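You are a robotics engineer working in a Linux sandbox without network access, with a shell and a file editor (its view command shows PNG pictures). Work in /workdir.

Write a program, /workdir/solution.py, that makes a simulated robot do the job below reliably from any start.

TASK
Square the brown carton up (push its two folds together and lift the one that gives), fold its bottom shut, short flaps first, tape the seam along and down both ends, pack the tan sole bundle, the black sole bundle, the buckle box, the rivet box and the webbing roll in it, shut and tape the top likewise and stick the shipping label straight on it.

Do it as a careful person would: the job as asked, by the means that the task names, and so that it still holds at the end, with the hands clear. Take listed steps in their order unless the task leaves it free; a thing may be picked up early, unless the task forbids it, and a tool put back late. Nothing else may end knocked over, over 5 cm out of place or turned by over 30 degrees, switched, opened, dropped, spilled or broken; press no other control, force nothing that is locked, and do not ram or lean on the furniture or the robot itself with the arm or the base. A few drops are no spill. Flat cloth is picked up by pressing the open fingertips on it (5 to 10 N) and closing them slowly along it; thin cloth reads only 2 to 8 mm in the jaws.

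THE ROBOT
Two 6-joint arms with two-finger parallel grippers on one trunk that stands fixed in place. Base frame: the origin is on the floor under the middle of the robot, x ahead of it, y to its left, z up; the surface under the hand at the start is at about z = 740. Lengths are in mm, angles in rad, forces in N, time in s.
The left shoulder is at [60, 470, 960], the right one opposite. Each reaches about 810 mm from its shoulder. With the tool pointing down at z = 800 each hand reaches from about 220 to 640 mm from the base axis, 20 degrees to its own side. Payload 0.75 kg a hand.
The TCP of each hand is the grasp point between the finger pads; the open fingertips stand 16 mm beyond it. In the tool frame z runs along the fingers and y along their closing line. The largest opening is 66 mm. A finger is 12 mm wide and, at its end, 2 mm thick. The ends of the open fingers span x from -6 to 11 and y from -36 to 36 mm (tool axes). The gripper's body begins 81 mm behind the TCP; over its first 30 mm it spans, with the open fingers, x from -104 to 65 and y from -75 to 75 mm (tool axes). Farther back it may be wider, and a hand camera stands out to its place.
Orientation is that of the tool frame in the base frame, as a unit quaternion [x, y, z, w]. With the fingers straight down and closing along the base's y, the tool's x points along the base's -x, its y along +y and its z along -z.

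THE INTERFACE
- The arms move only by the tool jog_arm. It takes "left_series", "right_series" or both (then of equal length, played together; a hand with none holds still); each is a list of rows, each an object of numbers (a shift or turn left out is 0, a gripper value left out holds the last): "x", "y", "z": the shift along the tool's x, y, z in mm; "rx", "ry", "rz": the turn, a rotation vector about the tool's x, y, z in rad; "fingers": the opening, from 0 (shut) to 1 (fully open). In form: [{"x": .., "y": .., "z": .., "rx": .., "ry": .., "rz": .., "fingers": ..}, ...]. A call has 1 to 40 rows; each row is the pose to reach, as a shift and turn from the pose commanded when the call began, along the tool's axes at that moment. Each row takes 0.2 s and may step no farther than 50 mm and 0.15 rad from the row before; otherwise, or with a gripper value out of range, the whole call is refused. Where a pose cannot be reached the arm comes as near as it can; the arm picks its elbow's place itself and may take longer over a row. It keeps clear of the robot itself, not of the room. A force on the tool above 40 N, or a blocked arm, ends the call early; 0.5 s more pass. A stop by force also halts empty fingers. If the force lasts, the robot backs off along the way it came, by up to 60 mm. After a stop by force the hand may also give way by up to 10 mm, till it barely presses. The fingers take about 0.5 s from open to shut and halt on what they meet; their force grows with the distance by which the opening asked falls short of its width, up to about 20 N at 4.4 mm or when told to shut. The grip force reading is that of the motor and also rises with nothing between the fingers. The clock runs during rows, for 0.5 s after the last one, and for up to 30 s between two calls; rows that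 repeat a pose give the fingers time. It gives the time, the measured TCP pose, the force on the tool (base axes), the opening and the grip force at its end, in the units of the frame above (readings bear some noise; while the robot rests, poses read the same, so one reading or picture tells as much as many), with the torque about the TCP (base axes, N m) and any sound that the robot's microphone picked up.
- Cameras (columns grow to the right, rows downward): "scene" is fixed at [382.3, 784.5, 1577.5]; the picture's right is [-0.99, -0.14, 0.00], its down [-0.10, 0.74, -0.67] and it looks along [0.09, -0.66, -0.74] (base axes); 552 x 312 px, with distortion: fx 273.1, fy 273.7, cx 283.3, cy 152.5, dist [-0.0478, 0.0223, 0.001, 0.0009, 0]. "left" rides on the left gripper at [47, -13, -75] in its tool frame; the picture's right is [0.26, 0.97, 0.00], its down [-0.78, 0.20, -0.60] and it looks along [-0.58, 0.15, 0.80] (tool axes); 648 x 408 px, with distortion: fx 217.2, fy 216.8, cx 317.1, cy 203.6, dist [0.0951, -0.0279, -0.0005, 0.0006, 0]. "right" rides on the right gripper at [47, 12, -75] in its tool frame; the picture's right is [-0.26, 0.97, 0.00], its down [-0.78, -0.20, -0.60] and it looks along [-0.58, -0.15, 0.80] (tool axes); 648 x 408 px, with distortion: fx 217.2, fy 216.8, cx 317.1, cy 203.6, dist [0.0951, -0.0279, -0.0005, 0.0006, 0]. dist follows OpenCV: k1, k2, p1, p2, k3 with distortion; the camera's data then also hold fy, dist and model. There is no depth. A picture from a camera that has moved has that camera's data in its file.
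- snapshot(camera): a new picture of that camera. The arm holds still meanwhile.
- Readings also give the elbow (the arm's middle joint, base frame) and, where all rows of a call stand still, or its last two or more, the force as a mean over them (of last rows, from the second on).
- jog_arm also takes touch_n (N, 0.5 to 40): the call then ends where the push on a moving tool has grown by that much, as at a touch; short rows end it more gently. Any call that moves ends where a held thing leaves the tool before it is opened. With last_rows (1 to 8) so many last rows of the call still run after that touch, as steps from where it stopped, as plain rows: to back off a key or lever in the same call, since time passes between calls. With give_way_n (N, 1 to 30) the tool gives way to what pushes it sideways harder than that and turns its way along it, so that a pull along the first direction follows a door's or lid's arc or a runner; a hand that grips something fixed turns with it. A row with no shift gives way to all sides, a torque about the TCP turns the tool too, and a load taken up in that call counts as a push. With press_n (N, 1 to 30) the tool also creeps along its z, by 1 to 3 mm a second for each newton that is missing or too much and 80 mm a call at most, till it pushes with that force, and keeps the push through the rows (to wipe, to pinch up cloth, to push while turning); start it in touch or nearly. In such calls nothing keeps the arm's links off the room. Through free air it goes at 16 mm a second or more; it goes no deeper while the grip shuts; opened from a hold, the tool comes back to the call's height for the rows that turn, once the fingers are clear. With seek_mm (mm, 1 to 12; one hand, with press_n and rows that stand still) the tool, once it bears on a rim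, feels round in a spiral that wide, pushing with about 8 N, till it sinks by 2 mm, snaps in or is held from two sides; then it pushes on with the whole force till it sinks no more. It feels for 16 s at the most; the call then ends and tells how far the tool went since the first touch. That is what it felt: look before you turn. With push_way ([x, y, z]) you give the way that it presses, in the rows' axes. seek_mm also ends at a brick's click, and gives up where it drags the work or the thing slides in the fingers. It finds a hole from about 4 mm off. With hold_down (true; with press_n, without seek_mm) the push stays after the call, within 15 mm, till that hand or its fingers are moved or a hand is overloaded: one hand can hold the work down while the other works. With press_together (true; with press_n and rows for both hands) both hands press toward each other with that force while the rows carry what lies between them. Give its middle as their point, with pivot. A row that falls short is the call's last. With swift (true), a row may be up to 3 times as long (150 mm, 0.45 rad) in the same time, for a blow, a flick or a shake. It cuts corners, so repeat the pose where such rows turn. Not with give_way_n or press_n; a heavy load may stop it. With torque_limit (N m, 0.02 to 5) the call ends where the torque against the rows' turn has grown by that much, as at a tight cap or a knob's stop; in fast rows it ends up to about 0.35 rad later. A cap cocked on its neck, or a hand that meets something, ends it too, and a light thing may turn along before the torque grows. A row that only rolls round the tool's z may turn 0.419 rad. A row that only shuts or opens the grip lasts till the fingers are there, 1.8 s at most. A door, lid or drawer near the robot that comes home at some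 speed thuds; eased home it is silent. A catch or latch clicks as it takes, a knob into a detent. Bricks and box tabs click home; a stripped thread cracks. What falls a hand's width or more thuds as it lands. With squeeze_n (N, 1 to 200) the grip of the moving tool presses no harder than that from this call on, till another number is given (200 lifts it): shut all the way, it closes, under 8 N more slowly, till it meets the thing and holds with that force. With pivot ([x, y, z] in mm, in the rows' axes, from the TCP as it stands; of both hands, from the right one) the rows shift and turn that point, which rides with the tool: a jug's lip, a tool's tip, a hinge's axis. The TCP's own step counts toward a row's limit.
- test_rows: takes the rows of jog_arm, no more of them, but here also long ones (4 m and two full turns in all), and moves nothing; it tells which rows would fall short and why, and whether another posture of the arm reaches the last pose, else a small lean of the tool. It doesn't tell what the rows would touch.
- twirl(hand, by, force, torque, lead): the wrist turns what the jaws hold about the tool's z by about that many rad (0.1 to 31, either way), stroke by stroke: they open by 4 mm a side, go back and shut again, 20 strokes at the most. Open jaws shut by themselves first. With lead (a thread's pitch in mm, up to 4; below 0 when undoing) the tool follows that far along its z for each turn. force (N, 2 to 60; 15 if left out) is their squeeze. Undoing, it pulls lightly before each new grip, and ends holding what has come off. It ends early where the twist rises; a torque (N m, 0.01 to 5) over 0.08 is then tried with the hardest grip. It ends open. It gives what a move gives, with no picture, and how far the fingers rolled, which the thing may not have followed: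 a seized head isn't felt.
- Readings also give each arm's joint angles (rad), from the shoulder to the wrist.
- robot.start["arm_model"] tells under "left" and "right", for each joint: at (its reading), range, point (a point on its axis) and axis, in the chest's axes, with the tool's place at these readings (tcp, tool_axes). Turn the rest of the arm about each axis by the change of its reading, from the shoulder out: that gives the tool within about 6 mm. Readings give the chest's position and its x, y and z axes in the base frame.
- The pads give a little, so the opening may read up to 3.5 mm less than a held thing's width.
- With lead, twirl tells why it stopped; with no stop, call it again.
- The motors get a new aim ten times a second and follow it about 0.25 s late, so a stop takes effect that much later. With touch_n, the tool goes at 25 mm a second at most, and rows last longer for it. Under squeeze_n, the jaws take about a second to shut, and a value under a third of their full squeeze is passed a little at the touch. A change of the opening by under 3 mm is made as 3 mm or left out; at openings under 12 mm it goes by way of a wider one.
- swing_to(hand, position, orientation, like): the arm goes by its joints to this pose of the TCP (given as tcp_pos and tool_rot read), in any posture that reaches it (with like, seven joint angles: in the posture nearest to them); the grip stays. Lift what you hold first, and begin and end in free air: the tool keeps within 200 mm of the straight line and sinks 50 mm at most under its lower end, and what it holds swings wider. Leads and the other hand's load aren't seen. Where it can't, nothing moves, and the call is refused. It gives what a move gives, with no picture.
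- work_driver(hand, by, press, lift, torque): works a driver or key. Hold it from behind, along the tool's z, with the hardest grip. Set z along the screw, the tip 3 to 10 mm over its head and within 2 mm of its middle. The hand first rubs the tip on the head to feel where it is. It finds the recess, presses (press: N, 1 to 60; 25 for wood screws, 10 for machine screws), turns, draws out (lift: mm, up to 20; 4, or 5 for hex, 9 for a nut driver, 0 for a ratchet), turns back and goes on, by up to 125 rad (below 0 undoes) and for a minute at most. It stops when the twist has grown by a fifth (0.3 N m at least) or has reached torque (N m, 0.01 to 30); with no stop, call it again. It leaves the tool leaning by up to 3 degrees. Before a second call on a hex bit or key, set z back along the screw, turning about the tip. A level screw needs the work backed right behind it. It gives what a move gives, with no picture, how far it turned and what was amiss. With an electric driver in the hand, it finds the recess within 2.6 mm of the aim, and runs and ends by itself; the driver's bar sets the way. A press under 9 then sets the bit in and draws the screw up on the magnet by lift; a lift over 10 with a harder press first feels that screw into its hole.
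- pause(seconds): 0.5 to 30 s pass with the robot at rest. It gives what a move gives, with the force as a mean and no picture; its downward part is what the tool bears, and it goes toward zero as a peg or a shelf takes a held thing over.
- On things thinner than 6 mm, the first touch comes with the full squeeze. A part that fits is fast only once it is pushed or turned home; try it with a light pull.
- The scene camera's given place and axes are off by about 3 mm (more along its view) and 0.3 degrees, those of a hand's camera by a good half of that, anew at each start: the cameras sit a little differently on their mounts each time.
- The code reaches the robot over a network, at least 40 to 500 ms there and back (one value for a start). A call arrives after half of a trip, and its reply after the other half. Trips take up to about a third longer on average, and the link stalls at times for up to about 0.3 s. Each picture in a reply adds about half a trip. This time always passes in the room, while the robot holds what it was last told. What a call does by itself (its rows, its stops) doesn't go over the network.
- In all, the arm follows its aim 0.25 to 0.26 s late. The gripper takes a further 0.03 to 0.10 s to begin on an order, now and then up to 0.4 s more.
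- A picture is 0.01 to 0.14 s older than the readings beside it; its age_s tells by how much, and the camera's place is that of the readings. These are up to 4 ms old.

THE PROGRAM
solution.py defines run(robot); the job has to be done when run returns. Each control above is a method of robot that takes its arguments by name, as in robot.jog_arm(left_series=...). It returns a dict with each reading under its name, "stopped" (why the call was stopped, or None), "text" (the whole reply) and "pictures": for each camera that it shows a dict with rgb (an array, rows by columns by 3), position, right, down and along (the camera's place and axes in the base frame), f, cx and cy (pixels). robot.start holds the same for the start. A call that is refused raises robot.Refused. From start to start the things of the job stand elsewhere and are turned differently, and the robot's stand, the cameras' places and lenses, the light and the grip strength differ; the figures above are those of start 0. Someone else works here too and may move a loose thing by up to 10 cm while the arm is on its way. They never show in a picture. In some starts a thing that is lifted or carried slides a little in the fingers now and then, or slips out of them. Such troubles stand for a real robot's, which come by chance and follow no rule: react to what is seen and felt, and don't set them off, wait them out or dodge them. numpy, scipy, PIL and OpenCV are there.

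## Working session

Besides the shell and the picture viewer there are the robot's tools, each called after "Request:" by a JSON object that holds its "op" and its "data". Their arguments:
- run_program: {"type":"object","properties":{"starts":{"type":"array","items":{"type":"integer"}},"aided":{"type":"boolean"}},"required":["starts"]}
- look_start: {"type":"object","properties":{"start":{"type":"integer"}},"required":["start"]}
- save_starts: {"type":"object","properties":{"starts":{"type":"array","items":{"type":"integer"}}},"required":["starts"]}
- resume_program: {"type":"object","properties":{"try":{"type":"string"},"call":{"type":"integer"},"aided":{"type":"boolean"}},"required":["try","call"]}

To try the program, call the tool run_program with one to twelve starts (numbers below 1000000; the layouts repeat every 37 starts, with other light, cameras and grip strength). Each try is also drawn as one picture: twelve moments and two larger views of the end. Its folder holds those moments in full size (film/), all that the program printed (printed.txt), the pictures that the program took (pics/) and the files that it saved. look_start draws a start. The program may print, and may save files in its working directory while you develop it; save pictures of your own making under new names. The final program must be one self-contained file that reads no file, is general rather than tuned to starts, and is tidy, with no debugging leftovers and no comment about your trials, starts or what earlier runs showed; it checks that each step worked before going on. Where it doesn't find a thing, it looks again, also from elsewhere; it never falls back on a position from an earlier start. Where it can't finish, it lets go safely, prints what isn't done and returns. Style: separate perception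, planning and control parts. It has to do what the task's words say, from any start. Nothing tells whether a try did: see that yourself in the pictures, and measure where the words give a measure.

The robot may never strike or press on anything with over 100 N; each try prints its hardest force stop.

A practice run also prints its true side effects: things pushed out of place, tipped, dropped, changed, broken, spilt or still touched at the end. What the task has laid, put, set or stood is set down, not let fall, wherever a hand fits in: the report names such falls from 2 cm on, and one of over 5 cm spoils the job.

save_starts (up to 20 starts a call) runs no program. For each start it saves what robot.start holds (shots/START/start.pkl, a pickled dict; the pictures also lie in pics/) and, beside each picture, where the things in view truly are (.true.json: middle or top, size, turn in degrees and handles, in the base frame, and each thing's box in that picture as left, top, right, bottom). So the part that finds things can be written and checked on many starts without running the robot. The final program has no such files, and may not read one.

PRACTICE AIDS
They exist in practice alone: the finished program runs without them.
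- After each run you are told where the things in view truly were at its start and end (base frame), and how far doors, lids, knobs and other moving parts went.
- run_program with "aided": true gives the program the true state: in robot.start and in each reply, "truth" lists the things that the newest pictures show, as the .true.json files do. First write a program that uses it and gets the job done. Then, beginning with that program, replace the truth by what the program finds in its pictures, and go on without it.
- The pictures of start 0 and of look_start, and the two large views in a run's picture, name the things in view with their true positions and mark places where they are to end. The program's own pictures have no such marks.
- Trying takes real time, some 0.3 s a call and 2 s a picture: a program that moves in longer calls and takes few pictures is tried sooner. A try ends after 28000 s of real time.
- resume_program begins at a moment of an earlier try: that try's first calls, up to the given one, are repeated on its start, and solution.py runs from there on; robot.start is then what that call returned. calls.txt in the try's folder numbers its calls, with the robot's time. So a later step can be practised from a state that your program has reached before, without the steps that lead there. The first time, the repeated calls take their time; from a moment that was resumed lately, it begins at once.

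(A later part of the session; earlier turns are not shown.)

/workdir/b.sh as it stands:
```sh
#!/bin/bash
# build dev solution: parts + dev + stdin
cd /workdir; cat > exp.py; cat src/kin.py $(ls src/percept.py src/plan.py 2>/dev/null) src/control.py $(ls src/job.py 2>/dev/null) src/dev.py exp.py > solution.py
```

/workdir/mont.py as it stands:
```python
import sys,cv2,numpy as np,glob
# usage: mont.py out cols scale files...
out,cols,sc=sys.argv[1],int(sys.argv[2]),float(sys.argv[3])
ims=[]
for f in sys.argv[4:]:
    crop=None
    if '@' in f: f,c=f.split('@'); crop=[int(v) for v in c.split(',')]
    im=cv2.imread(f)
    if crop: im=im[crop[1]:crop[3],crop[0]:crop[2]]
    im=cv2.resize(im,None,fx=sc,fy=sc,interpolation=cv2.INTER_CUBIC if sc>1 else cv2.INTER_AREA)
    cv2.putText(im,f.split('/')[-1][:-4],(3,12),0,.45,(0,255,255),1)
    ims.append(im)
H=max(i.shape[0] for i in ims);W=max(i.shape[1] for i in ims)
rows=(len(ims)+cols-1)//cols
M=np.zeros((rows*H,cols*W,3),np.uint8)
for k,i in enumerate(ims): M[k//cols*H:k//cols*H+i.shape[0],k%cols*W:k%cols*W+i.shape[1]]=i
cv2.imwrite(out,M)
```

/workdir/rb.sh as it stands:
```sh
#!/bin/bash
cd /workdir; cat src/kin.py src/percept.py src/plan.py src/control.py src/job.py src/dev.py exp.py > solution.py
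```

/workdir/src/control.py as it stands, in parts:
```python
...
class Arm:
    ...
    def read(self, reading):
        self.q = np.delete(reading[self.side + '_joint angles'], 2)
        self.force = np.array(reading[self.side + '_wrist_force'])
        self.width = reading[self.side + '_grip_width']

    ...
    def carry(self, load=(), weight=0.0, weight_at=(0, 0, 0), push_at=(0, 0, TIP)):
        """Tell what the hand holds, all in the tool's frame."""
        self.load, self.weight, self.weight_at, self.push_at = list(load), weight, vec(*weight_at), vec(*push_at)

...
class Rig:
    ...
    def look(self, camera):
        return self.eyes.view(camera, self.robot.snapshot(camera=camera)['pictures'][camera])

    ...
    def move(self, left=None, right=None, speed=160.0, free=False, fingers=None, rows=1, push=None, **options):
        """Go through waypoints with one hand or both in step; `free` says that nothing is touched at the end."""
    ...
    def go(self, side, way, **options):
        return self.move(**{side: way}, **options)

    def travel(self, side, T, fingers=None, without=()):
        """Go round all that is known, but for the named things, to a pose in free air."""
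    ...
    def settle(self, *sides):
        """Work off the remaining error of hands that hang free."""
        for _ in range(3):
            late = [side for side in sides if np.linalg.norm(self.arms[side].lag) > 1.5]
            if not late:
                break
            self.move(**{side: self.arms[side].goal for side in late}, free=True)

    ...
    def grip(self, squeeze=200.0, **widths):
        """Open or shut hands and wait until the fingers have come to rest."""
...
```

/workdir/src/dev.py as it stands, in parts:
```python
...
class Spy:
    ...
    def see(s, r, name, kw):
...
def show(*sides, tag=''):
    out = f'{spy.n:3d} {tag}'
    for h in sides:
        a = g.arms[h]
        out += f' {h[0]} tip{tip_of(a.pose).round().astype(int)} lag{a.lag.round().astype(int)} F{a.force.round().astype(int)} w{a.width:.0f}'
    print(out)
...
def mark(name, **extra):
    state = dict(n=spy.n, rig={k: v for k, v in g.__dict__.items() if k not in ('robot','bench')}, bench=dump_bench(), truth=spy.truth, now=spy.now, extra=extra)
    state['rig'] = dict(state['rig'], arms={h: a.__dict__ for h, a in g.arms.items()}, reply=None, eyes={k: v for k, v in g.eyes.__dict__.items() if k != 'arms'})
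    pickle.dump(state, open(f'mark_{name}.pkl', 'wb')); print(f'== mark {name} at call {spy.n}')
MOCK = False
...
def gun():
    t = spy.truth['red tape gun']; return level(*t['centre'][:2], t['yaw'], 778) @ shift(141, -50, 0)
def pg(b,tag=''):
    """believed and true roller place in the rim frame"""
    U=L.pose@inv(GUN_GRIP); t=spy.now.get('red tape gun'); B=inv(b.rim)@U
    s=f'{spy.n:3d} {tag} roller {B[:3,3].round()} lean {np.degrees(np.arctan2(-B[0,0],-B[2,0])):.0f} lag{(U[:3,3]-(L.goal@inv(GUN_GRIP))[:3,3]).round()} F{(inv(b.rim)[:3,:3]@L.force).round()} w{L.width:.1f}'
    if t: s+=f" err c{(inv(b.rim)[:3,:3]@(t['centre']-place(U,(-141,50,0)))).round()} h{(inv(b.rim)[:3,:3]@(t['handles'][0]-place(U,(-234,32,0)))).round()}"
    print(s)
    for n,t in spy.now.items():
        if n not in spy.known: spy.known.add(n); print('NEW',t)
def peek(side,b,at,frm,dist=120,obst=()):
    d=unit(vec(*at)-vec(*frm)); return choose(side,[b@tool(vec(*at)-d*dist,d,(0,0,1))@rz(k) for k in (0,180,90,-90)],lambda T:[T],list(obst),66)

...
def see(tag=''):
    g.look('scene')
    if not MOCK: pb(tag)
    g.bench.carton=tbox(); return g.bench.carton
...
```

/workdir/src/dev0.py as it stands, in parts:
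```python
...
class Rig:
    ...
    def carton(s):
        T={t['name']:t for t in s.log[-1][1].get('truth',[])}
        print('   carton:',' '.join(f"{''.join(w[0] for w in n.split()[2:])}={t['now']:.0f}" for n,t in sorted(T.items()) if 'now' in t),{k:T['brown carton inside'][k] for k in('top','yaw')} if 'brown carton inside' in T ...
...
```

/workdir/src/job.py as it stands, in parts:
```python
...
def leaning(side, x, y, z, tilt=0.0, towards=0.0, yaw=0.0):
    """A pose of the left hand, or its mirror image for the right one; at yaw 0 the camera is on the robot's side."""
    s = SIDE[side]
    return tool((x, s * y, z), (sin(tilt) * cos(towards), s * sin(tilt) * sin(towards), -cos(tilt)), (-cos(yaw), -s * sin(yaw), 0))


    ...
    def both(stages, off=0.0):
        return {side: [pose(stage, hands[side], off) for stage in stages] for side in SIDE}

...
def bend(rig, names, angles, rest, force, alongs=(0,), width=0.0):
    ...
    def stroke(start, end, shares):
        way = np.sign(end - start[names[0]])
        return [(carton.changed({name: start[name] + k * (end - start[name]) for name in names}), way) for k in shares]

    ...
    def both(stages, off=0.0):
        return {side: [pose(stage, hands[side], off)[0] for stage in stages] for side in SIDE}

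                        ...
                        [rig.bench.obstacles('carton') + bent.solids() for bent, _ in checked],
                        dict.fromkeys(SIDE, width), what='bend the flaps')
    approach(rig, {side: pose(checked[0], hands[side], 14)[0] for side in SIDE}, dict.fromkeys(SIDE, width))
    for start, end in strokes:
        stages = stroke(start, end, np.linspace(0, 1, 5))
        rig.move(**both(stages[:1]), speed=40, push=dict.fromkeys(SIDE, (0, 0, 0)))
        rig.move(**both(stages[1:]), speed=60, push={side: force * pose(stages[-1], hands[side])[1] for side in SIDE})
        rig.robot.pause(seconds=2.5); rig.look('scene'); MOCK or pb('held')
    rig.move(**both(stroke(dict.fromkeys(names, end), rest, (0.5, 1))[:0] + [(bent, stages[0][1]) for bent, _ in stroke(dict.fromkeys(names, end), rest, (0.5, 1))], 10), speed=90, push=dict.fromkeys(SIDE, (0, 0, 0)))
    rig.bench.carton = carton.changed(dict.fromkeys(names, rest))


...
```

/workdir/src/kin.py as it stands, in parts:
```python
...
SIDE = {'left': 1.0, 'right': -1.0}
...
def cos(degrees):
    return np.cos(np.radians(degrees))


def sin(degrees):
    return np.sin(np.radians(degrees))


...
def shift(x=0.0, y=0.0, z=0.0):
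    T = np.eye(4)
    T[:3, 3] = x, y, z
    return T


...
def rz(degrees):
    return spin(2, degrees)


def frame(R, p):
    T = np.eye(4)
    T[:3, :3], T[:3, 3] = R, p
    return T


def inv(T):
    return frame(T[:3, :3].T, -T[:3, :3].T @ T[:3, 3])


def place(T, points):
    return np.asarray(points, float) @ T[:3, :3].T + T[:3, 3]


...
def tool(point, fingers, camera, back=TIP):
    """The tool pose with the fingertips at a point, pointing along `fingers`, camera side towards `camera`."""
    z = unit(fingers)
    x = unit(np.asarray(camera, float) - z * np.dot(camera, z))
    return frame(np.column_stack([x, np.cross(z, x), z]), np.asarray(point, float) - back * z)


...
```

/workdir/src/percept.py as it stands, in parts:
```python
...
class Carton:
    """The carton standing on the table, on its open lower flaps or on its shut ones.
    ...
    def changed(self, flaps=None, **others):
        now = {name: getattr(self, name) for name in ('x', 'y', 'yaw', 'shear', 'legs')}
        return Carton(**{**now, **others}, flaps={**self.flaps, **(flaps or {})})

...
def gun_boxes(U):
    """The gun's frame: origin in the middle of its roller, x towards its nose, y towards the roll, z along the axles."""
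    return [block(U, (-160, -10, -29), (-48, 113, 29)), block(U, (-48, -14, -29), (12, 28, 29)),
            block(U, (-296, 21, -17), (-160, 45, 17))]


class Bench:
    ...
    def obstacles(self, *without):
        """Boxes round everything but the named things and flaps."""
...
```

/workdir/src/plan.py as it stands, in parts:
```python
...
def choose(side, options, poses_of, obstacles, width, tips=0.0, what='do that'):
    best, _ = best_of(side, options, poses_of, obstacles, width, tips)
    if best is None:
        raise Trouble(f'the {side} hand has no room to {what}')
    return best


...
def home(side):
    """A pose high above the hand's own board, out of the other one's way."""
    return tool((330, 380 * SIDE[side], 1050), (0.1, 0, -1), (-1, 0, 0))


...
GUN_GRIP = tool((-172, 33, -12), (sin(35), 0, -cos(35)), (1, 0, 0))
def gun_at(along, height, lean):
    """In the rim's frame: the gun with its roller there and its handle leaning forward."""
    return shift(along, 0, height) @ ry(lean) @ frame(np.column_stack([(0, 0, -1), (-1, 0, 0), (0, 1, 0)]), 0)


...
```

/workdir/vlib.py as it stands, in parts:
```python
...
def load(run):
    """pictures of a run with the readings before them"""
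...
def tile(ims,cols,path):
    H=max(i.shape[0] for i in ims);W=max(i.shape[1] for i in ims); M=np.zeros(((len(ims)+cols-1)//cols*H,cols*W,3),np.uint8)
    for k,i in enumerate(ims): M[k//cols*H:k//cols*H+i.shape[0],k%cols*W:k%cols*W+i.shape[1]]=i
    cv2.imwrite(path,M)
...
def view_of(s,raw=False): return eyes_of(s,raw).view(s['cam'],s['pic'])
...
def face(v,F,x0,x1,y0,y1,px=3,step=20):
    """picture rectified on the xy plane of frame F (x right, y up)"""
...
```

```bash
cd /workdir && for r in 033 034 037 047 048 054 055; do echo "=== $r"; awk '/^RESUME *= *\(/{f=1} f' runs/${r}_start1/solution.py; done
```

```text
=== 033
RESUME=('032_start1','held')
def main():
    C=S['C']@shift(y=-0.95*160*(1-cos(82))+9)
    def notch(a,dz=0,dy=0): return C@hook('right',(-10,-110-160*cos(a)+dy,3.5+160*sin(a)+dz),20)
    def at(a,v,h,left=None,**k):
        g.move(left=left,right=notch(a),speed=50,rows=3,push={'right':(0,h,-v),'left':(0,0,0)},**k); show('right',tag=f'{a} ang {ang()} C {tcarton()[:3,3].round()}')
    L0=L.goal
    g.move(right=notch(88),rows=3,push={'right':(0,7,-20)}); show('left','right',tag=f'{ang()}')
    at(96,20,6,shift(y=30,z=5)@L0); at(106,16,4,shift(y=80,z=30)@L0); at(118,12,3,shift(y=130,z=90)@L0); at(134,11,2); spy.pause(seconds=5); print(ang())
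    at(115,8,1); at(95,6,1); at(75,4,1); at(60,2,0); at(48,0,0)
    g.move(right=[notch(48,15,-10),notch(48,90,-10)],free=True); g.look('scene'); box(); mark('open')
=== 034
RESUME=('033_start1','open')
def main():
    C=tcarton(); C=level(*C[:2,3],heading(C)); a=ang(); mid=tube_middle(a)
    u=vec(cos(25),sin(25),0)
    G=tool((-130.5+42,mid[1],5.25+160*sin(a)),u,(sin(25),-cos(25),0))
    g.move(leaning('left',350,300,1000),shift(z=60)@R.goal,free=True)
    pre=C@G@shift(z=-60)
    g.move(right=[shift(z=130)@pre,pre],fingers=40,free=True); g.settle('right'); show('right'); g.look('right')
    g.move(right=C@G,speed=60,free=True); g.settle('right'); print(g.grip('right',0,rows=5)); show('right'); box()
    M=shift(*mid); A=C@M; B=standing(430,10,40,a)@M; H=inv(M)@G
    up=shift(z=190+740-A[2,3])@A
    way=[up@H]+[frame((rz(-50*k)@A@ry(97*k))[:3,:3],up[:3,3]*(1-k)+k*(B[:3,3]+(0,0,45)))@H for k in (.25,.5,.75,1)]
    for T in way:
        g.move(right=T,speed=120,free=True); T=tcarton(); print(spy.n,'axis',T[:3,0].round(2),place(T,mid).round(),ang(),R.width)
    box(); g.look('scene')
    g.move(right=shift(z=-40)@R.goal,speed=50); T=tcarton(); print('axis',T[:3,0].round(2),place(T,mid).round()); box()
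    g.move(right=B@H,speed=30); T=tcarton(); print('axis',T[:3,0].round(2),place(T,mid).round()); box(); show('right')
    g.grip('right',30); g.move(right=R.goal@shift(z=-70),free=True); g.look('scene'); T=tcarton(); print('axis',T[:3,0].round(2),place(T,mid).round(),T[:3,1]); box(); mark('stood')
=== 037
RESUME=('034_start1','stood')
def main():
    C=tcarton() if not MOCK else standing(397,-2,40,80.6); a=ang()
    G=crease(a,'bottom','front')@tool((0,0,45),(0,-sin(20),-cos(20)),(0,-1,0))
    print((C@G)[:3,2],(C@G)[:3,0])
    g.move(left=C@G@shift(z=-60),right=leaning('right',330,300,1060),fingers={'left':40,'right':66},free=True); g.settle('left'); show('left')
    g.move(left=C@G,speed=80,free=True); g.settle('left'); print(g.grip('left',0)); show('left')
    B=standing(410,0,90,a); up=shift(z=15)
    g.move(left=[up@C@G,up@B@G],speed=100,free=True); box(); g.move(left=B@G,speed=40); g.grip('left',30)
    g.move(left=[L.goal@shift(z=-55),leaning('left',400,200,1050)],free=True); g.look('scene'); box(); mark('y')
    C=tcarton() if not MOCK else B
    H={s:C@crease(a,'bottom',s) for s in SIDE}
    def at(x,z,t=10): return {s:H[s]@tool((x,0,z),(sin(t),0,-cos(t)),(-1,0,0)) for s in SIDE}
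    def arc(a,r=55): return at(r*sin(a)-10*cos(a),r*cos(a)+3*sin(a))
    g.move(**at(-35,95),fingers=30,free=True); g.move(**at(-35,55),free=True); g.settle('left','right'); g.look('scene'); box()
    for k in (0,20,45,70,90):
        g.move(**arc(k),speed=80); show('left','right'); box()
    g.look('scene')
    g.move(**at(40,95),speed=80); box('rel90')
    spy.pause(seconds=10); box('10s')
    g.look('right'); g.look('scene'); mark('short')
=== 047
RESUME=('046_start1','shut')
def main():
    g.look('left'); U=gun(); T=U@GUN_GRIP; b=Carton(385,-16,46,flaps=dict(front=51,back=51,left=88,right=88))
    print(np.degrees(posture('left',T)).round())
    g.travel(left=shift(z=110)@T,fingers=46); g.move(left=shift(z=50)@T,free=True); g.settle('left'); g.look('left')
    g.move(left=T,speed=60,free=True); g.settle('left'); show('left'); print(g.grip('left',0,rows=5)); g.look('left'); show('left')
    q=L.q_goal-L.q; print('dq',q*1000)
    g.move(left=shift(z=40)@T,speed=40); g.look('left'); show('left'); print('dq',(L.q_goal-L.q)*1000,spy.truth['red tape gun'],g.reply.get('left_wrist_torque'))
    g.move(left=shift(z=250)@T); g.look('left'); show('left'); print('dq',(L.q_goal-L.q)*1000,spy.truth['red tape gun']); mark('lifted')
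    E=shift(-40,200,100)@b.rim@gun_at(-140,0,0)@GUN_GRIP; print(np.degrees(posture('left',E)).round())
    q0,q1=L.q_goal+L.offset,posture('left',E)
    for k in np.linspace(0,1,7): print((forward('left',q0+(q1-q0)*k)@inv(GUN_GRIP))[:3,3],end='')
    g.travel(left=E); g.look('left'); g.look('scene'); show('left'); print(spy.truth['red tape gun']); mark('gun')
=== 048
RESUME=('047_start1','gun')
def main():
    spy.known=set(spy.truth); g.look('scene'); b=tbox(); pb(); pg(b)
    L.weight,L.weight_at,L.push_at=4.0,place(inv(GUN_GRIP),(-130,45,0)),inv(GUN_GRIP)[:3,3]; L.bias*=0
    def hold(h): return b.rim@shift(70,0,h)@rz(42)@tool((0,0,0),(sin(42),0,-cos(42)),(1,0,0))
    g.travel(right=hold(110),fingers=66); g.move(right=hold(70),free=True); g.settle('right'); g.look('right')
    g.move(right=hold(30),speed=40); g.look('scene'); pb(); g.move(right=hold(5),speed=40,push={'right':(0,0,-14)}); g.look('scene'); pb(); show('right'); g.look('right')
    b=b if MOCK else tbox()
    def at(a,h,l=3): return b.rim@gun_at(a,h,l)@GUN_GRIP
    def f(x,z): return {'left':b.rim[:3,:3]@(x,0,z)}
    g.move(left=[shift(*b.rim[:3,1]*130)@at(-150,80),shift(*b.rim[:3,1]*130)@at(-150,-55),at(-150,-55)],free=True); g.move(left=at(-138,-55),speed=40,free=True); g.settle('left'); g.look('scene'); g.look('left'); pg(b); mark('wall')
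    g.move(left=at(-125,-55),speed=20); g.move(left=at(-125,-55),rows=3,push=f(4,0)); g.look('scene'); g.look('left'); pg(b); pb()
    g.move(left=at(-125,-5),speed=40); g.look('scene'); g.look('left'); pg(b); pb()
    g.move(left=at(-121,9),speed=30,push=f(3,-2)); g.move(left=at(-112,14),speed=30,push=f(2,-5)); g.look('scene'); pg(b)
    g.move(left=at(-80,14),speed=40,push=f(2,-8)); g.look('scene'); g.look('left'); pg(b); pb(); mark('edge')
=== 054
RESUME=('048_start1','wall')
def main():
    spy.known=set(spy.truth); g.look('scene'); b=tbox()
    def at(a,h,l=8): return b.rim@gun_at(a,h,l)@GUN_GRIP
    def f(x,z): return {'left':b.rim[:3,:3]@(x,0,z)}
    def rel(T,*d): return shift(*b.rim[:3,:3]@d)@T
    g.move(left=at(-125.5,-42,0),speed=20); g.move(left=at(-125.5,-42,0),rows=4,push=f(9,0)); pg(b,'wall')
    g.move(left=at(-125.5,-20,0),speed=30,push=f(9,2)); pg(b); g.move(left=at(-125.5,2,0),speed=30,push=f(6,2)); pg(b); pb()
    g.move(left=[at(-121,12,2),at(-112,17,4)],speed=25,push=f(3,0)); pg(b,'edge')
    g.move(left=at(-98,15,5),speed=25,push=f(4,-7)); pg(b); g.move(left=at(-75,14.5,5),speed=30,push=f(4,-10)); g.move(left=L.goal,push=f(0,-10),rows=2); g.look('scene'); pg(b); pb(); mark('top')
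    H=b.rim@tool((-20,-62,3),(sin(25),sin(35),-cos(42)),(1,0,0)); H=choose('right',([H@rz(k)] for k in (0,180,90,-90)),b.solids()+[x for a in (-75,-20,40) for x in gun_boxes(at(a,14)@inv(GUN_GRIP))],0,20)[0]
    R0=R.goal; g.move(right=rel(R0,0,0,8),push={'right':(0,0,0)},speed=40); g.move(right=rel(R0,10,-120,25)); pb()
    g.travel(right=peek('right',b.rim,(-115,0,-15),(-230,-200,60),130)); g.look('right')
    g.travel(right=rel(H,0,-30,50),fingers=0); g.move(right=rel(H,0,0,12),free=True); g.move(right=H,speed=30); g.move(right=H,rows=3,push={'right':(0,0,-14)}); show('right'); pb()
    for a,l in ((0,10),(95,30)): g.move(left=at(a,14.5,l),speed=50,push=f(4,-8)); pg(b)
    g.look('scene'); pb(); mark('far')
    g.move(left=at(112,14.5,55),speed=30,push=f(3,-5)); pg(b)
    g.move(left=at(122,8,57),speed=25,push=f(0,-4)); g.move(left=at(125.5,-3,57),speed=25,push=f(-5,-3)); pg(b)
    g.move(left=at(125.5,-45,57),speed=30,push=f(-7,-3)); g.look('scene'); pg(b); pb(); mark('down')
    for l in (48,40,32,24,16):
        g.move(left=at(125.5+max(0,44-l)*.4,-48,l),speed=30,push=f(-3,-3)); pg(b,str(l))
        if 'snap' in g.reply['text']: break
    g.move(left=rel(L.goal,25,0,0),speed=40,push=f(0,0)); g.look('scene'); pb(); mark('cut')
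=== 055
RESUME=('054_start1','cut')
def main():
    B=tbench(); g.look('scene'); b=B.carton=tbox(); U=level(453,311,0,778)@shift(141,-50,0)
    L.load=gun_boxes(inv(GUN_GRIP))
    import time; t=time.time()
    g.move(right=shift(z=15)@R.goal,push={'right':(0,0,0)},speed=50); g.travel('right',home('right'),66); print(time.time()-t)
    g.travel('left',shift(z=45)@U@GUN_GRIP); print(time.time()-t); g.settle('left'); g.look('scene'); g.look('left'); print(spy.now.get('red tape gun'))
    g.move(left=shift(z=8)@U@GUN_GRIP,speed=50,free=True); show('left')
    for z in (4,0,-3): g.move(left=shift(z=z)@U@GUN_GRIP,speed=20); show('left')
    L.carry(); g.move(left=U@GUN_GRIP,rows=2); g.grip('left',46); g.move(left=shift(z=50)@L.goal,speed=80); g.look('left'); print(spy.now.get('red tape gun')); B.gun=U
    g.travel('left',peek('left',b.rim,(115,0,-25),(230,150,40),130,B.obstacles()),66); g.look('left'); g.look('scene'); pb(); mark('free')
```

```bash
cd /workdir; cat runs/054_start1/printed.txt
```

```text
   !!242 heard: rip
242 wall roller [-113.   -3.  -37.] lean -1 lag[10.  7.  5.] F[-3.  2. -5.] w22.6 err c[-3. -0.  3.] h[ 3. -1.  1.]
   !!243 heard: rip
243  roller [-110.   -3.  -14.] lean -2 lag[13.  9.  6.] F[-4.  1. -6.] w22.6 err c[-4. -0.  2.] h[ 5. -2.  1.]
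244  roller [-106.   -7.   10.] lean -2 lag[18.  9.  8.] F[-1.  3. -5.] w22.6 err c[-3.  0.  2.] h[ 3. -1.  1.]
244  box 386,-18,871 h46 sh88 tilt0 f90 l90 b90 r90 legs [0]
   !!245 heard: rip
245 edge roller [-94.  -4.  16.] lean 2 lag[15. 10. -1.] F[-6. -7. -1.] w21.8 err c[-1.  0.  0.] h[-1. -1.  1.]
   !!246 heard: rip
246  roller [-78.  -1.  15.] lean 4 lag[15. 13. -0.] F[-4. -6.  2.] w21.8 err c[-1.  0.  0.] h[-2. -1.  1.]
   !!247 heard: rip
249  roller [-60.   1.  15.] lean 4 lag[10. 11.  0.] F[-0. -2.  3.] w21.8 err c[-1.  0.  0.] h[-3. -1.  1.]
249  box 386,-18,871 h46 sh88 tilt0 f90 l90 b90 r90 legs [0]
== mark top at call 249
251  box 386,-18,871 h46 sh88 tilt0 f90 l90 b90 r90 legs [0]
257  r tip[417 -74 924] lag[0 1 0] F[ 1  1 16] w0
257  box 386,-18,871 h46 sh88 tilt0 f90 l90 b90 r90 legs [1]
   !!258 heard: rip, rip
258  roller [20.  0. 15.] lean 8 lag[14. 15.  0.] F[-2. -6.  3.] w21.8 err c[ 0. -0. -1.] h[-2. -0.  1.]
   !!259 heard: rip, rip
259  roller [124.   5.   4.] lean 27 lag[ 17.  24. -11.] F[-1.  3. -3.] w21.8 err c[-1.  0.  1.] h[-2. -0.  1.]
260  box 386,-18,871 h46 sh88 tilt0 f90 l90 b90 r90 legs [1]
== mark far at call 260
261  roller [130.   5.   3.] lean 52 lag[  9.  17. -12.] F[-3.  5. -5.] w21.8 err c[-1.  0.  1.] h[-1. -0.  2.]
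   !!263 heard: rip
263  roller [125.   4.  -2.] lean 56 lag[-3.  2.  1.] F[ 3. -1. -2.] w21.8 err c[-2.  1.  0.] h[-3. -1.  4.]
265  roller [122.   4. -43.] lean 57 lag[-5.  0.  2.] F[ 5. -1. -2.] w22.0 err c[-1. -0. -0.] h[-3. -1.  3.]
265  box 386,-18,871 h46 sh88 tilt0 f90 l90 b90 r90 legs [1]
== mark down at call 265
266 48 roller [121.   4. -53.] lean 47 lag[-6. -1. -5.] F[ 5. -6. -5.] w22.0 err c[-1. -0. -1.] h[-4. -1.  3.]
   !!267 heard: snap
267 40 roller [122.   4. -52.] lean 40 lag[-6. -0. -4.] F[ 4. -7. -6.] w22.0 err c[-1.  0. -1.] h[-4. -1.  3.]
269  box 386,-18,871 h46 sh88 tilt0 f90 l90 b90 r90 legs [1]
== mark cut at call 269
```

```bash
cd /workdir && python3 - <<'E'
import re
s=open('src/job.py').read()
s=s.replace("""    rig.move(**both(stroke(dict.fromkeys(names, end), rest, (0.5, 1))[:0] + [(bent, stages[0][1]) for bent, _ in stroke(dict.fromkeys(names, end), rest, (0.5, 1))], 10), speed=90, push=dict.fromkeys(SIDE, (0, 0, 0)))
""","""    back = [(bent, stages[0][1]) for bent, _ in stroke(dict.fromkeys(names, end), rest, (0.5, 1))]
    rig.move(**both(back, 10), speed=90, push=dict.fromkeys(SIDE, (0, 0, 0)))
""")
s+='''

def take_gun(rig):
    bench, arm = rig.bench, rig.arms['left']
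    T = bench.gun @ GUN_GRIP
    rig.travel('left', shift(z=110) @ T, 46); rig.look('left')
    rig.go('left', shift(z=50) @ T, free=True)
    rig.settle('left'); rig.look('left')
    rig.go('left', T, speed=60, free=True)
    rig.grip(left=0); show('left')
    held = inv(GUN_GRIP)
    arm.carry(gun_boxes(held), 4.0, place(held, (-130, 45, 0)), held[:3, 3])
    bench.gun = None
    rig.go('left', shift(z=45) @ T, speed=50); rig.look('left')


def return_gun(rig, U):
    arm, T = rig.arms['left'], U @ GUN_GRIP
    rig.travel('left', shift(z=45) @ T)
    rig.settle('left')
    rig.go('left', shift(z=8) @ T, speed=50, free=True)
    rig.go('left', shift(z=-3) @ T, speed=20)
    arm.carry()
    rig.go('left', T, rows=2)
    rig.grip(left=46)
    rig.go('left', shift(z=50) @ T, speed=80); rig.look('left'); print(spy.now.get('red tape gun'))
    rig.bench.gun = U


def tape_seam(rig):
    bench, left, right = rig.bench, rig.arms['left'], rig.arms['right']
    rim = bench.carton.rim
    weight = 14.0

    def at(along, height, lean):
        return rim @ gun_at(along, height, lean) @ GUN_GRIP

    def moved(T, *way):
        return shift(*rim[:3, :3] @ way) @ T

    def roll(stations, speed, forward=0.0, up=0.0):
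        rig.go('left', [at(*station) for station in stations], speed=speed, push={'left': rim[:3, :3] @ (forward, 0, up)})
        MOCK or pg(bench.carton)

    def hold(T):
        rig.go('right', moved(T, 0, 0, 12), speed=40)
        rig.go('right', T, speed=30)
        rig.go('right', T, push={'right': (0, 0, -weight)})

    def lift(*way):
        T = right.goal
        rig.go('right', moved(T, 0, 0, 8), speed=40, push={'right': (0, 0, 0)})
        rig.go('right', moved(T, *way))

    ahead = rim @ shift(70, 0, 5) @ rz(42) @ tool((0, 0, 0), (sin(42), 0, -cos(42)), (1, 0, 0))
    rig.travel('right', moved(ahead, 0, 0, 70), 66)
    rig.settle('right'); rig.look('right')
    hold(ahead)
    bench.carton = bench.carton.changed(dict.fromkeys(bench.carton.flaps, 90.0))
    rig.look('right'); see('held'); show('right')
    rim = bench.carton.rim
    rig.travel('left', moved(at(-150, -42, 0), 0, 130, 0))
    rig.go('left', at(-150, -42, 0), free=True)
    rig.go('left', at(-138, -42, 0), speed=40, free=True)
    rig.settle('left'); rig.look('left'); see('wall'); MOCK or pg(bench.carton); mark('wall')
    roll([(-125.5, -42, 0)], 20)
    roll([(-125.5, -42, 0)], 20, 9)
    roll([(-125.5, -20, 0)], 30, 9, 2)
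    roll([(-125.5, 2, 0)], 30, 6, 2)
    roll([(-121, 12, 2), (-112, 17, 4)], 25, 2)
    roll([(-98, 15, 5)], 25, 1, -7)
    roll([(-75, 14.5, 5)], 30, 0, -10); see('top')
    beside = rim @ tool((-20, -62, 3), (sin(25), sin(35), -cos(42)), (1, 0, 0))
    passing = [box for along in (-75, -20, 40) for box in gun_boxes(rim @ gun_at(along, 14, 8))]
    beside = choose('right', [beside @ rz(turn) for turn in (0, 180, 90, -90)], lambda T: [T], bench.obstacles() + passing, 0, 20)
    lift(10, -120, 25)
    rig.travel('right', moved(beside, 0, -30, 50), 0)
    hold(beside); see('beside')
    roll([(0, 14.5, 10), (90, 14.5, 30)], 50, 0, -8)
    roll([(110, 14.5, 55)], 30, 0, -5)
    roll([(122, 8, 57)], 25, 0, -4)
    roll([(125.5, -3, 57)], 25, -5, -3)
    roll([(125.5, -76, 57)], 30, -7, -3); see('down')
    for lean in (48, 40, 32, 24, 16):
        roll([(125.5 + 0.4 * max(0, 44 - lean), -76, lean)], 30, -3, -2)
        if 'snap' in rig.reply['text']:
            break
    rig.go('left', moved(left.goal, 25, 0, 0), speed=40, push={'left': (0, 0, 0)})
    lift(0, -30, 50); see('cut')
'''
open('src/job.py','w').write(s)
E
./b.sh <<'E'
RESUME=('065_start1','pressed')
def main():
    spy.known=set(spy.truth); B=g.bench; b=see(); B.gun=U=gun(); print(B.goods.keys()); B.goods={}
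    take_gun(g); mark('gun')
    tape_seam(g); mark('cut')
    g.travel('right',home('right'),66)
    return_gun(g,U); b=see()
    g.travel('left',peek('left',b.rim,(115,0,-25),(230,150,40),130,B.obstacles()),66); g.look('left')
    g.travel('left',home('left'))
    g.travel('right',peek('right',b.rim,(-115,0,-15),(-200,-200,100),130,B.obstacles()),66); g.look('right')
    g.travel('right',home('right')); mark('taped')
    for k in ((480,420,960,0,0,0),(420,400,900,30,30,0),(400,460,880,50,0,0)):
        g.travel('left',leaning('left',*k)); g.look('left')
    mark('label')
E
python3 mock.py 1 2>&1| tail -20
```

```text
dict_keys(['tan sole bundle', 'black sole bundle', 'buckle box', 'rivet box', 'webbing roll'])
584  l tip[428 295 766] lag[0 0 0] F[0 0 0] w0
== mark gun at call 586
594  r tip[432  35 848] lag[0 0 0] F[0 0 0] w66
[(1, -49)] 23
TROUBLE the left hand has no room at [166. -67. 982.] [1708] tape_seam(g); mark('cut')
```

```bash
cd /workdir && python3 - <<'E'
s=open('src/job.py').read()
s=s.replace("""    rig.travel('left', moved(at(-150, -42, 0), 0, 130, 0))
    rig.go('left', at(-150, -42, 0), free=True)
""","""    rig.travel('left', at(-150, -42, 0))
""")
open('src/job.py','w').write(s)
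E
./rb.sh; python3 mock.py 1 2>&1| tail -20
```

```text
dict_keys(['tan sole bundle', 'black sole bundle', 'buckle box', 'rivet box', 'webbing roll'])
584  l tip[428 295 766] lag[0 0 0] F[0 0 0] w0
== mark gun at call 586
594  r tip[432  35 848] lag[0 0 0] F[0 0 0] w66
== mark wall at call 599
== mark cut at call 629
None
== mark taped at call 645
== mark label at call 651
```

Request:
{"op": "resume_program", "data": {"try": "runs/065_start1", "call": 576, "aided": true}}

```text
start 1: the program ran to its end; ended at 1181 s after 81 calls; force stops 0; side effects: none; picture: runs/066_start1/film.png
truly, at the start (base frame, mm): tan sole bundle middle [405.0, -250.0, 768.0], turned -87.0 degrees; brown carton inside top [395.0, 100.0, 823.0], turned -90.0 degrees; black sole bundle middle [405.0, -340.0, 768.0], turned -87.0 degrees; buckle box middle [560.0, -242.0, 767.0], turned -94.0 degrees; rivet box middle [560.0, -320.0, 765.0], turned -94.0 degrees; webbing roll middle [545.0, -403.0, 761.0], turned -90.0 degrees; shipping label middle [525.0, 460.0, 824.0], turned -90.0 degrees; brown carton right bottom flap middle [353.0, -90.0, 745.0], turned to -0.0 degrees (shut 90.0, open 0.0); brown carton back bottom flap middle [349.0, -60.0, 751.0], turned to 0.0 degrees (shut 90.0, open 0.0); brown carton back wall middle [440.0, -60.0, 751.0], turned to 178.0 degrees (shut 90.0, open 0.0); sample board middle [470.0, -325.0, 744.0], turned -90.0 degrees; brown carton left bottom flap middle [353.0, 130.0, 748.0], turned to 0.0 degrees (shut 90.0, open 0.0); brown carton front bottom flap middle [349.0, 100.0, 742.0], turned to 0.0 degrees (shut 90.0, open 0.0); brown carton back top flap middle [531.0, -60.0, 751.0], turned to 0.0 degrees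 (shut 90.0, open 0.0); brown carton left wall middle [440.0, 130.0, 748.0], turned to 2.0 degrees (shut 90.0, open 0.0); brown carton left top flap middle [527.0, 130.0, 748.0], turned to 0.0 degrees (shut 90.0, open 0.0)
truly, at the end (base frame, mm): brown carton middle [448.0, -71.0, 792.0], turned -132.0 degrees; shipping label middle [525.0, 460.0, 824.0], turned -90.0 degrees; tape and label board middle [460.0, 385.0, 744.0], turned -90.0 degrees; label feeder middle [551.0, 460.0, 786.0], turned -90.0 degrees; red tape gun middle [465.0, 312.0, 778.0], turned 0.0 degrees; sample board middle [470.0, -325.0, 744.0], turned -90.0 degrees; brown carton right top flap middle [338.0, -71.0, 839.0], turned to 90.0 degrees (shut 90.0, open 0.0); brown carton right wall middle [311.0, -102.0, 792.0], turned to 88.4 degrees (shut 90.0, open 0.0); brown carton left wall middle [460.0, 65.0, 792.0], turned to 88.4 degrees (shut 90.0, open 0.0); brown carton front top flap middle [418.0, -44.0, 843.0], turned to 90.3 degrees (shut 90.0, open 0.0); brown carton left top flap middle [434.0, 34.0, 839.0], turned to 90.0 degrees (shut 90.0, open 0.0); brown carton back wall middle [323.0, 35.0, 792.0], turned to 91.6 degrees (shut 90.0, open 0.0)
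truly, parts that move: brown carton right bottom flap turns from 90 (shut) to 0 (open) degrees: -0 at the start, -0 to 89.8 on the way, 89.7 at the end; brown carton back bottom flap turns from 90 (shut) to 0 (open) degrees: 0 at the start, 0 to 90.2 on the way, 89.9 at the end; brown carton back wall turns from 90 (shut) to 0 (open) degrees: 178 at the start, 91.5 to 178 on the way, 91.6 at the end; brown carton left bottom flap turns from 90 (shut) to 0 (open) degrees: 0 at the start, 0 to 89.9 on the way, 89.7 at the end; brown carton front bottom flap turns from 90 (shut) to 0 (open) degrees: 0 at the start, 0 to 90.1 on the way, 89.9 at the end; brown carton back top flap turns from 90 (shut) to 0 (open) degrees: 0 at the start, -40.8 to 90.3 on the way, 90.2 at the end; brown carton left wall turns from 90 (shut) to 0 (open) degrees: 2 at the start, 2 to 88.5 on the way, 88.4 at the end; brown carton left top flap turns from 90 (shut) to 0 (open) degrees: 0 at the start, 0 to 134.6 on the way, 90 at the end
t0 f90 l90 b90 r90 legs [90, 90]
598  r tip[429  38 847] lag[-3  3 -1] F[ 1  4 12] w66
606 wall box 386,-18,792 h48 sh92 tilt0 f90 l90 b90 r90 legs [90, 90]
606  roller [-138.    1.  -43.] lean -0 lag[-0.  1. -1.] F[-4. -6. -6.] w21.8 err c[-0. -1.  3.] h[-2.  0.  4.]
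== mark wall at call 606
607  roller [-128.   -2.  -40.] lean 0 lag[-0. -3.  2.] F[-6. -7. -5.] w21.8 err c[-1. -1.  2.] h[-1.  0.  2.]
   !!608 heard: rip
608  roller [-113.   -5.  -39.] lean -1 lag[13.  6.  3.] F[-10.  -7.  -4.] w22.3 err c[-3. -1.  3.] h[ 3. -1.  2.]
   !!609 heard: rip
609  roller [-108.   -7.  -15.] lean -1 lag[17.  9.  5.] F[-5. -1. -8.] w22.9 err c[-4. -1.  2.] h[ 4. -0.  1.]
610  roller [-103.   -9.   11.] lean -2 lag[22. 11.  9.] F[-2.  0. -6.] w22.6 err c[-3. -1.  2.] h[ 3. -0.  2.]
611  roller [-102.   -4.   18.] lean 3 lag[10.  5.  1.] F[-5. -6. -4.] w21.8 err c[ 0. -0.  1.] h[-0. -1.  2.]
612  roller [-96.   1.  14.] lean 5 lag[ 1.  3. -1.] F[-5. -6. -1.] w21.8 err c[-1.  0.  1.] h[-2. -1.  1.]
   !!613 heard: rip
613  roller [-80.   4.  14.] lean 6 lag[-7. -1. -0.] F[-3. -5.  2.] w21.8 err c[-1.  0.  1.] h[-1. -0.  1.]
614 top box 386,-18,792 h48 sh92 tilt0 f90 l90 b90 r90 legs [90, 90]
621 beside box 386,-18,792 h48 sh92 tilt0 f90 l90 b90 r90 legs [90, 90]
   !!622 heard: rip, rip, rip, rip
622  roller [93.  2. 13.] lean 29 lag[ 0.  3. -1.] F[-2.  6. -1.] w21.8 err c[-2.  0.  1.] h[-2. -1.  2.]
   !!623 heard: rip
623  roller [115.   1.  11.] lean 54 lag[ 2.  5. -3.] F[-3.  5. -3.] w21.8 err c[-2.  0.  2.] h[-2. -1.  4.]
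624  roller [126.   2.   5.] lean 55 lag[ 1.  4. -3.] F[-2.  6. -3.] w21.8 err c[-1.  1.  1.] h[-2. -1.  2.]
625  roller [121.  -3.   6.] lean 57 lag[-1. -5.  9.] F[1. 3. 0.] w21.8 err c[-2.  0.  1.] h[-2. -0.  2.]
   !!626 heard: rip
626  roller [123.   2. -73.] lean 56 lag[-3. -1.  3.] F[ 4.  0. -2.] w21.8 err c[-2. -0. -1.] h[-3. -1.  4.]
627 down box 386,-18,792 h48 sh92 tilt0 f90 l90 b90 r90 legs [90, 90]
   !!628 heard: snap, rip
628  roller [123.  -1. -75.] lean 47 lag[-1. -3.  1.] F[ 4. -6. -6.] w22.0 err c[-1. -0. -1.] h[-3. -1.  3.]
632 cut box 386,-18,792 h48 sh92 tilt0 f90 l90 b90 r90 legs [90, 90]
== mark cut at call 632
   !!634 heard: snap
{'name': 'red tape gun', 'centre': [465.0, 312.0, 778.0], 'size': [307.0, 125.0, 58.0], 'yaw': 0.0, 'tilt': 0, 'foot_top_z': [749.0, 807.0], 'handles': [[371.0, 294.0, 778.0]]}
644  box 386,-18,792 h48 sh92 tilt0 f90 l90 b90 r90 legs [90, 90]
== mark taped at call 651
== mark label at call 657
```

```bash
cd /workdir && ls runs/066_start1/*.png | tr '\n' ' ' | sed 's#runs/066_start1/##g'; python3 mont.py v/m.png 2 1 runs/066_start1/p64[5-9]_left.png runs/066_start1/p6[45]*_right.png runs/066_start1/p65*_left.png
```

```text
film.png p000_scene.png p577_scene.png p579_left.png p581_left.png p586_left.png p593_right.png p597_right.png p598_scene.png p605_left.png p606_scene.png p614_scene.png p621_scene.png p627_scene.png p632_scene.png p643_left.png p644_scene.png p647_left.png p650_right.png p653_left.png p655_left.png p657_left.png 
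```

View /workdir/v/m.png

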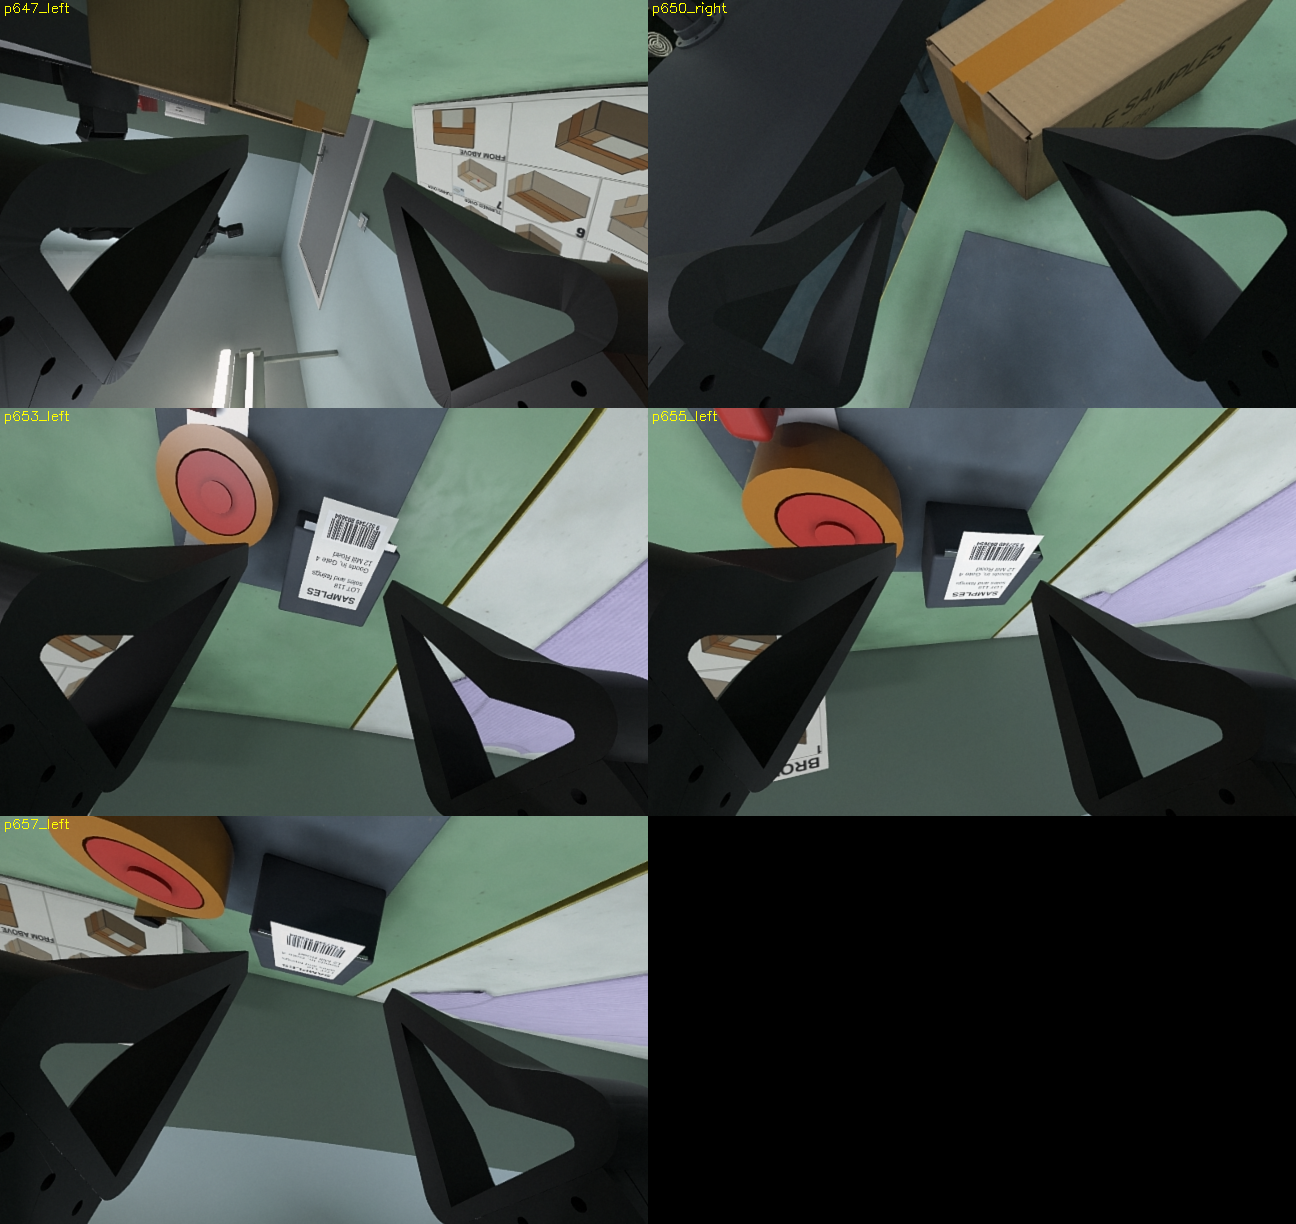

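```bash
cd /workdir && cat > t5.py <<'E'
from vlib import *
P={(s['n'],s['cam']):s for s in load('066_start1')}
b=Carton(386,-18,48,92,False)
v=view_of(P[647,'left']); F=b.rim@shift(113.5,0,0)@frame(np.column_stack([(0,1,0),(0,0,1),(1,0,0)]),0)
a=face(v,F,-100,100,-120,20,3)
v=view_of(P[650,'right']); F=b.rim@shift(-113.5,0,0)@frame(np.column_stack([(0,-1,0),(0,0,1),(-1,0,0)]),0)
c=face(v,F,-100,100,-120,20,3)
tile([a,c],2,'v/m.png')
E
python3 t5.py
```

```text
(no output)
```

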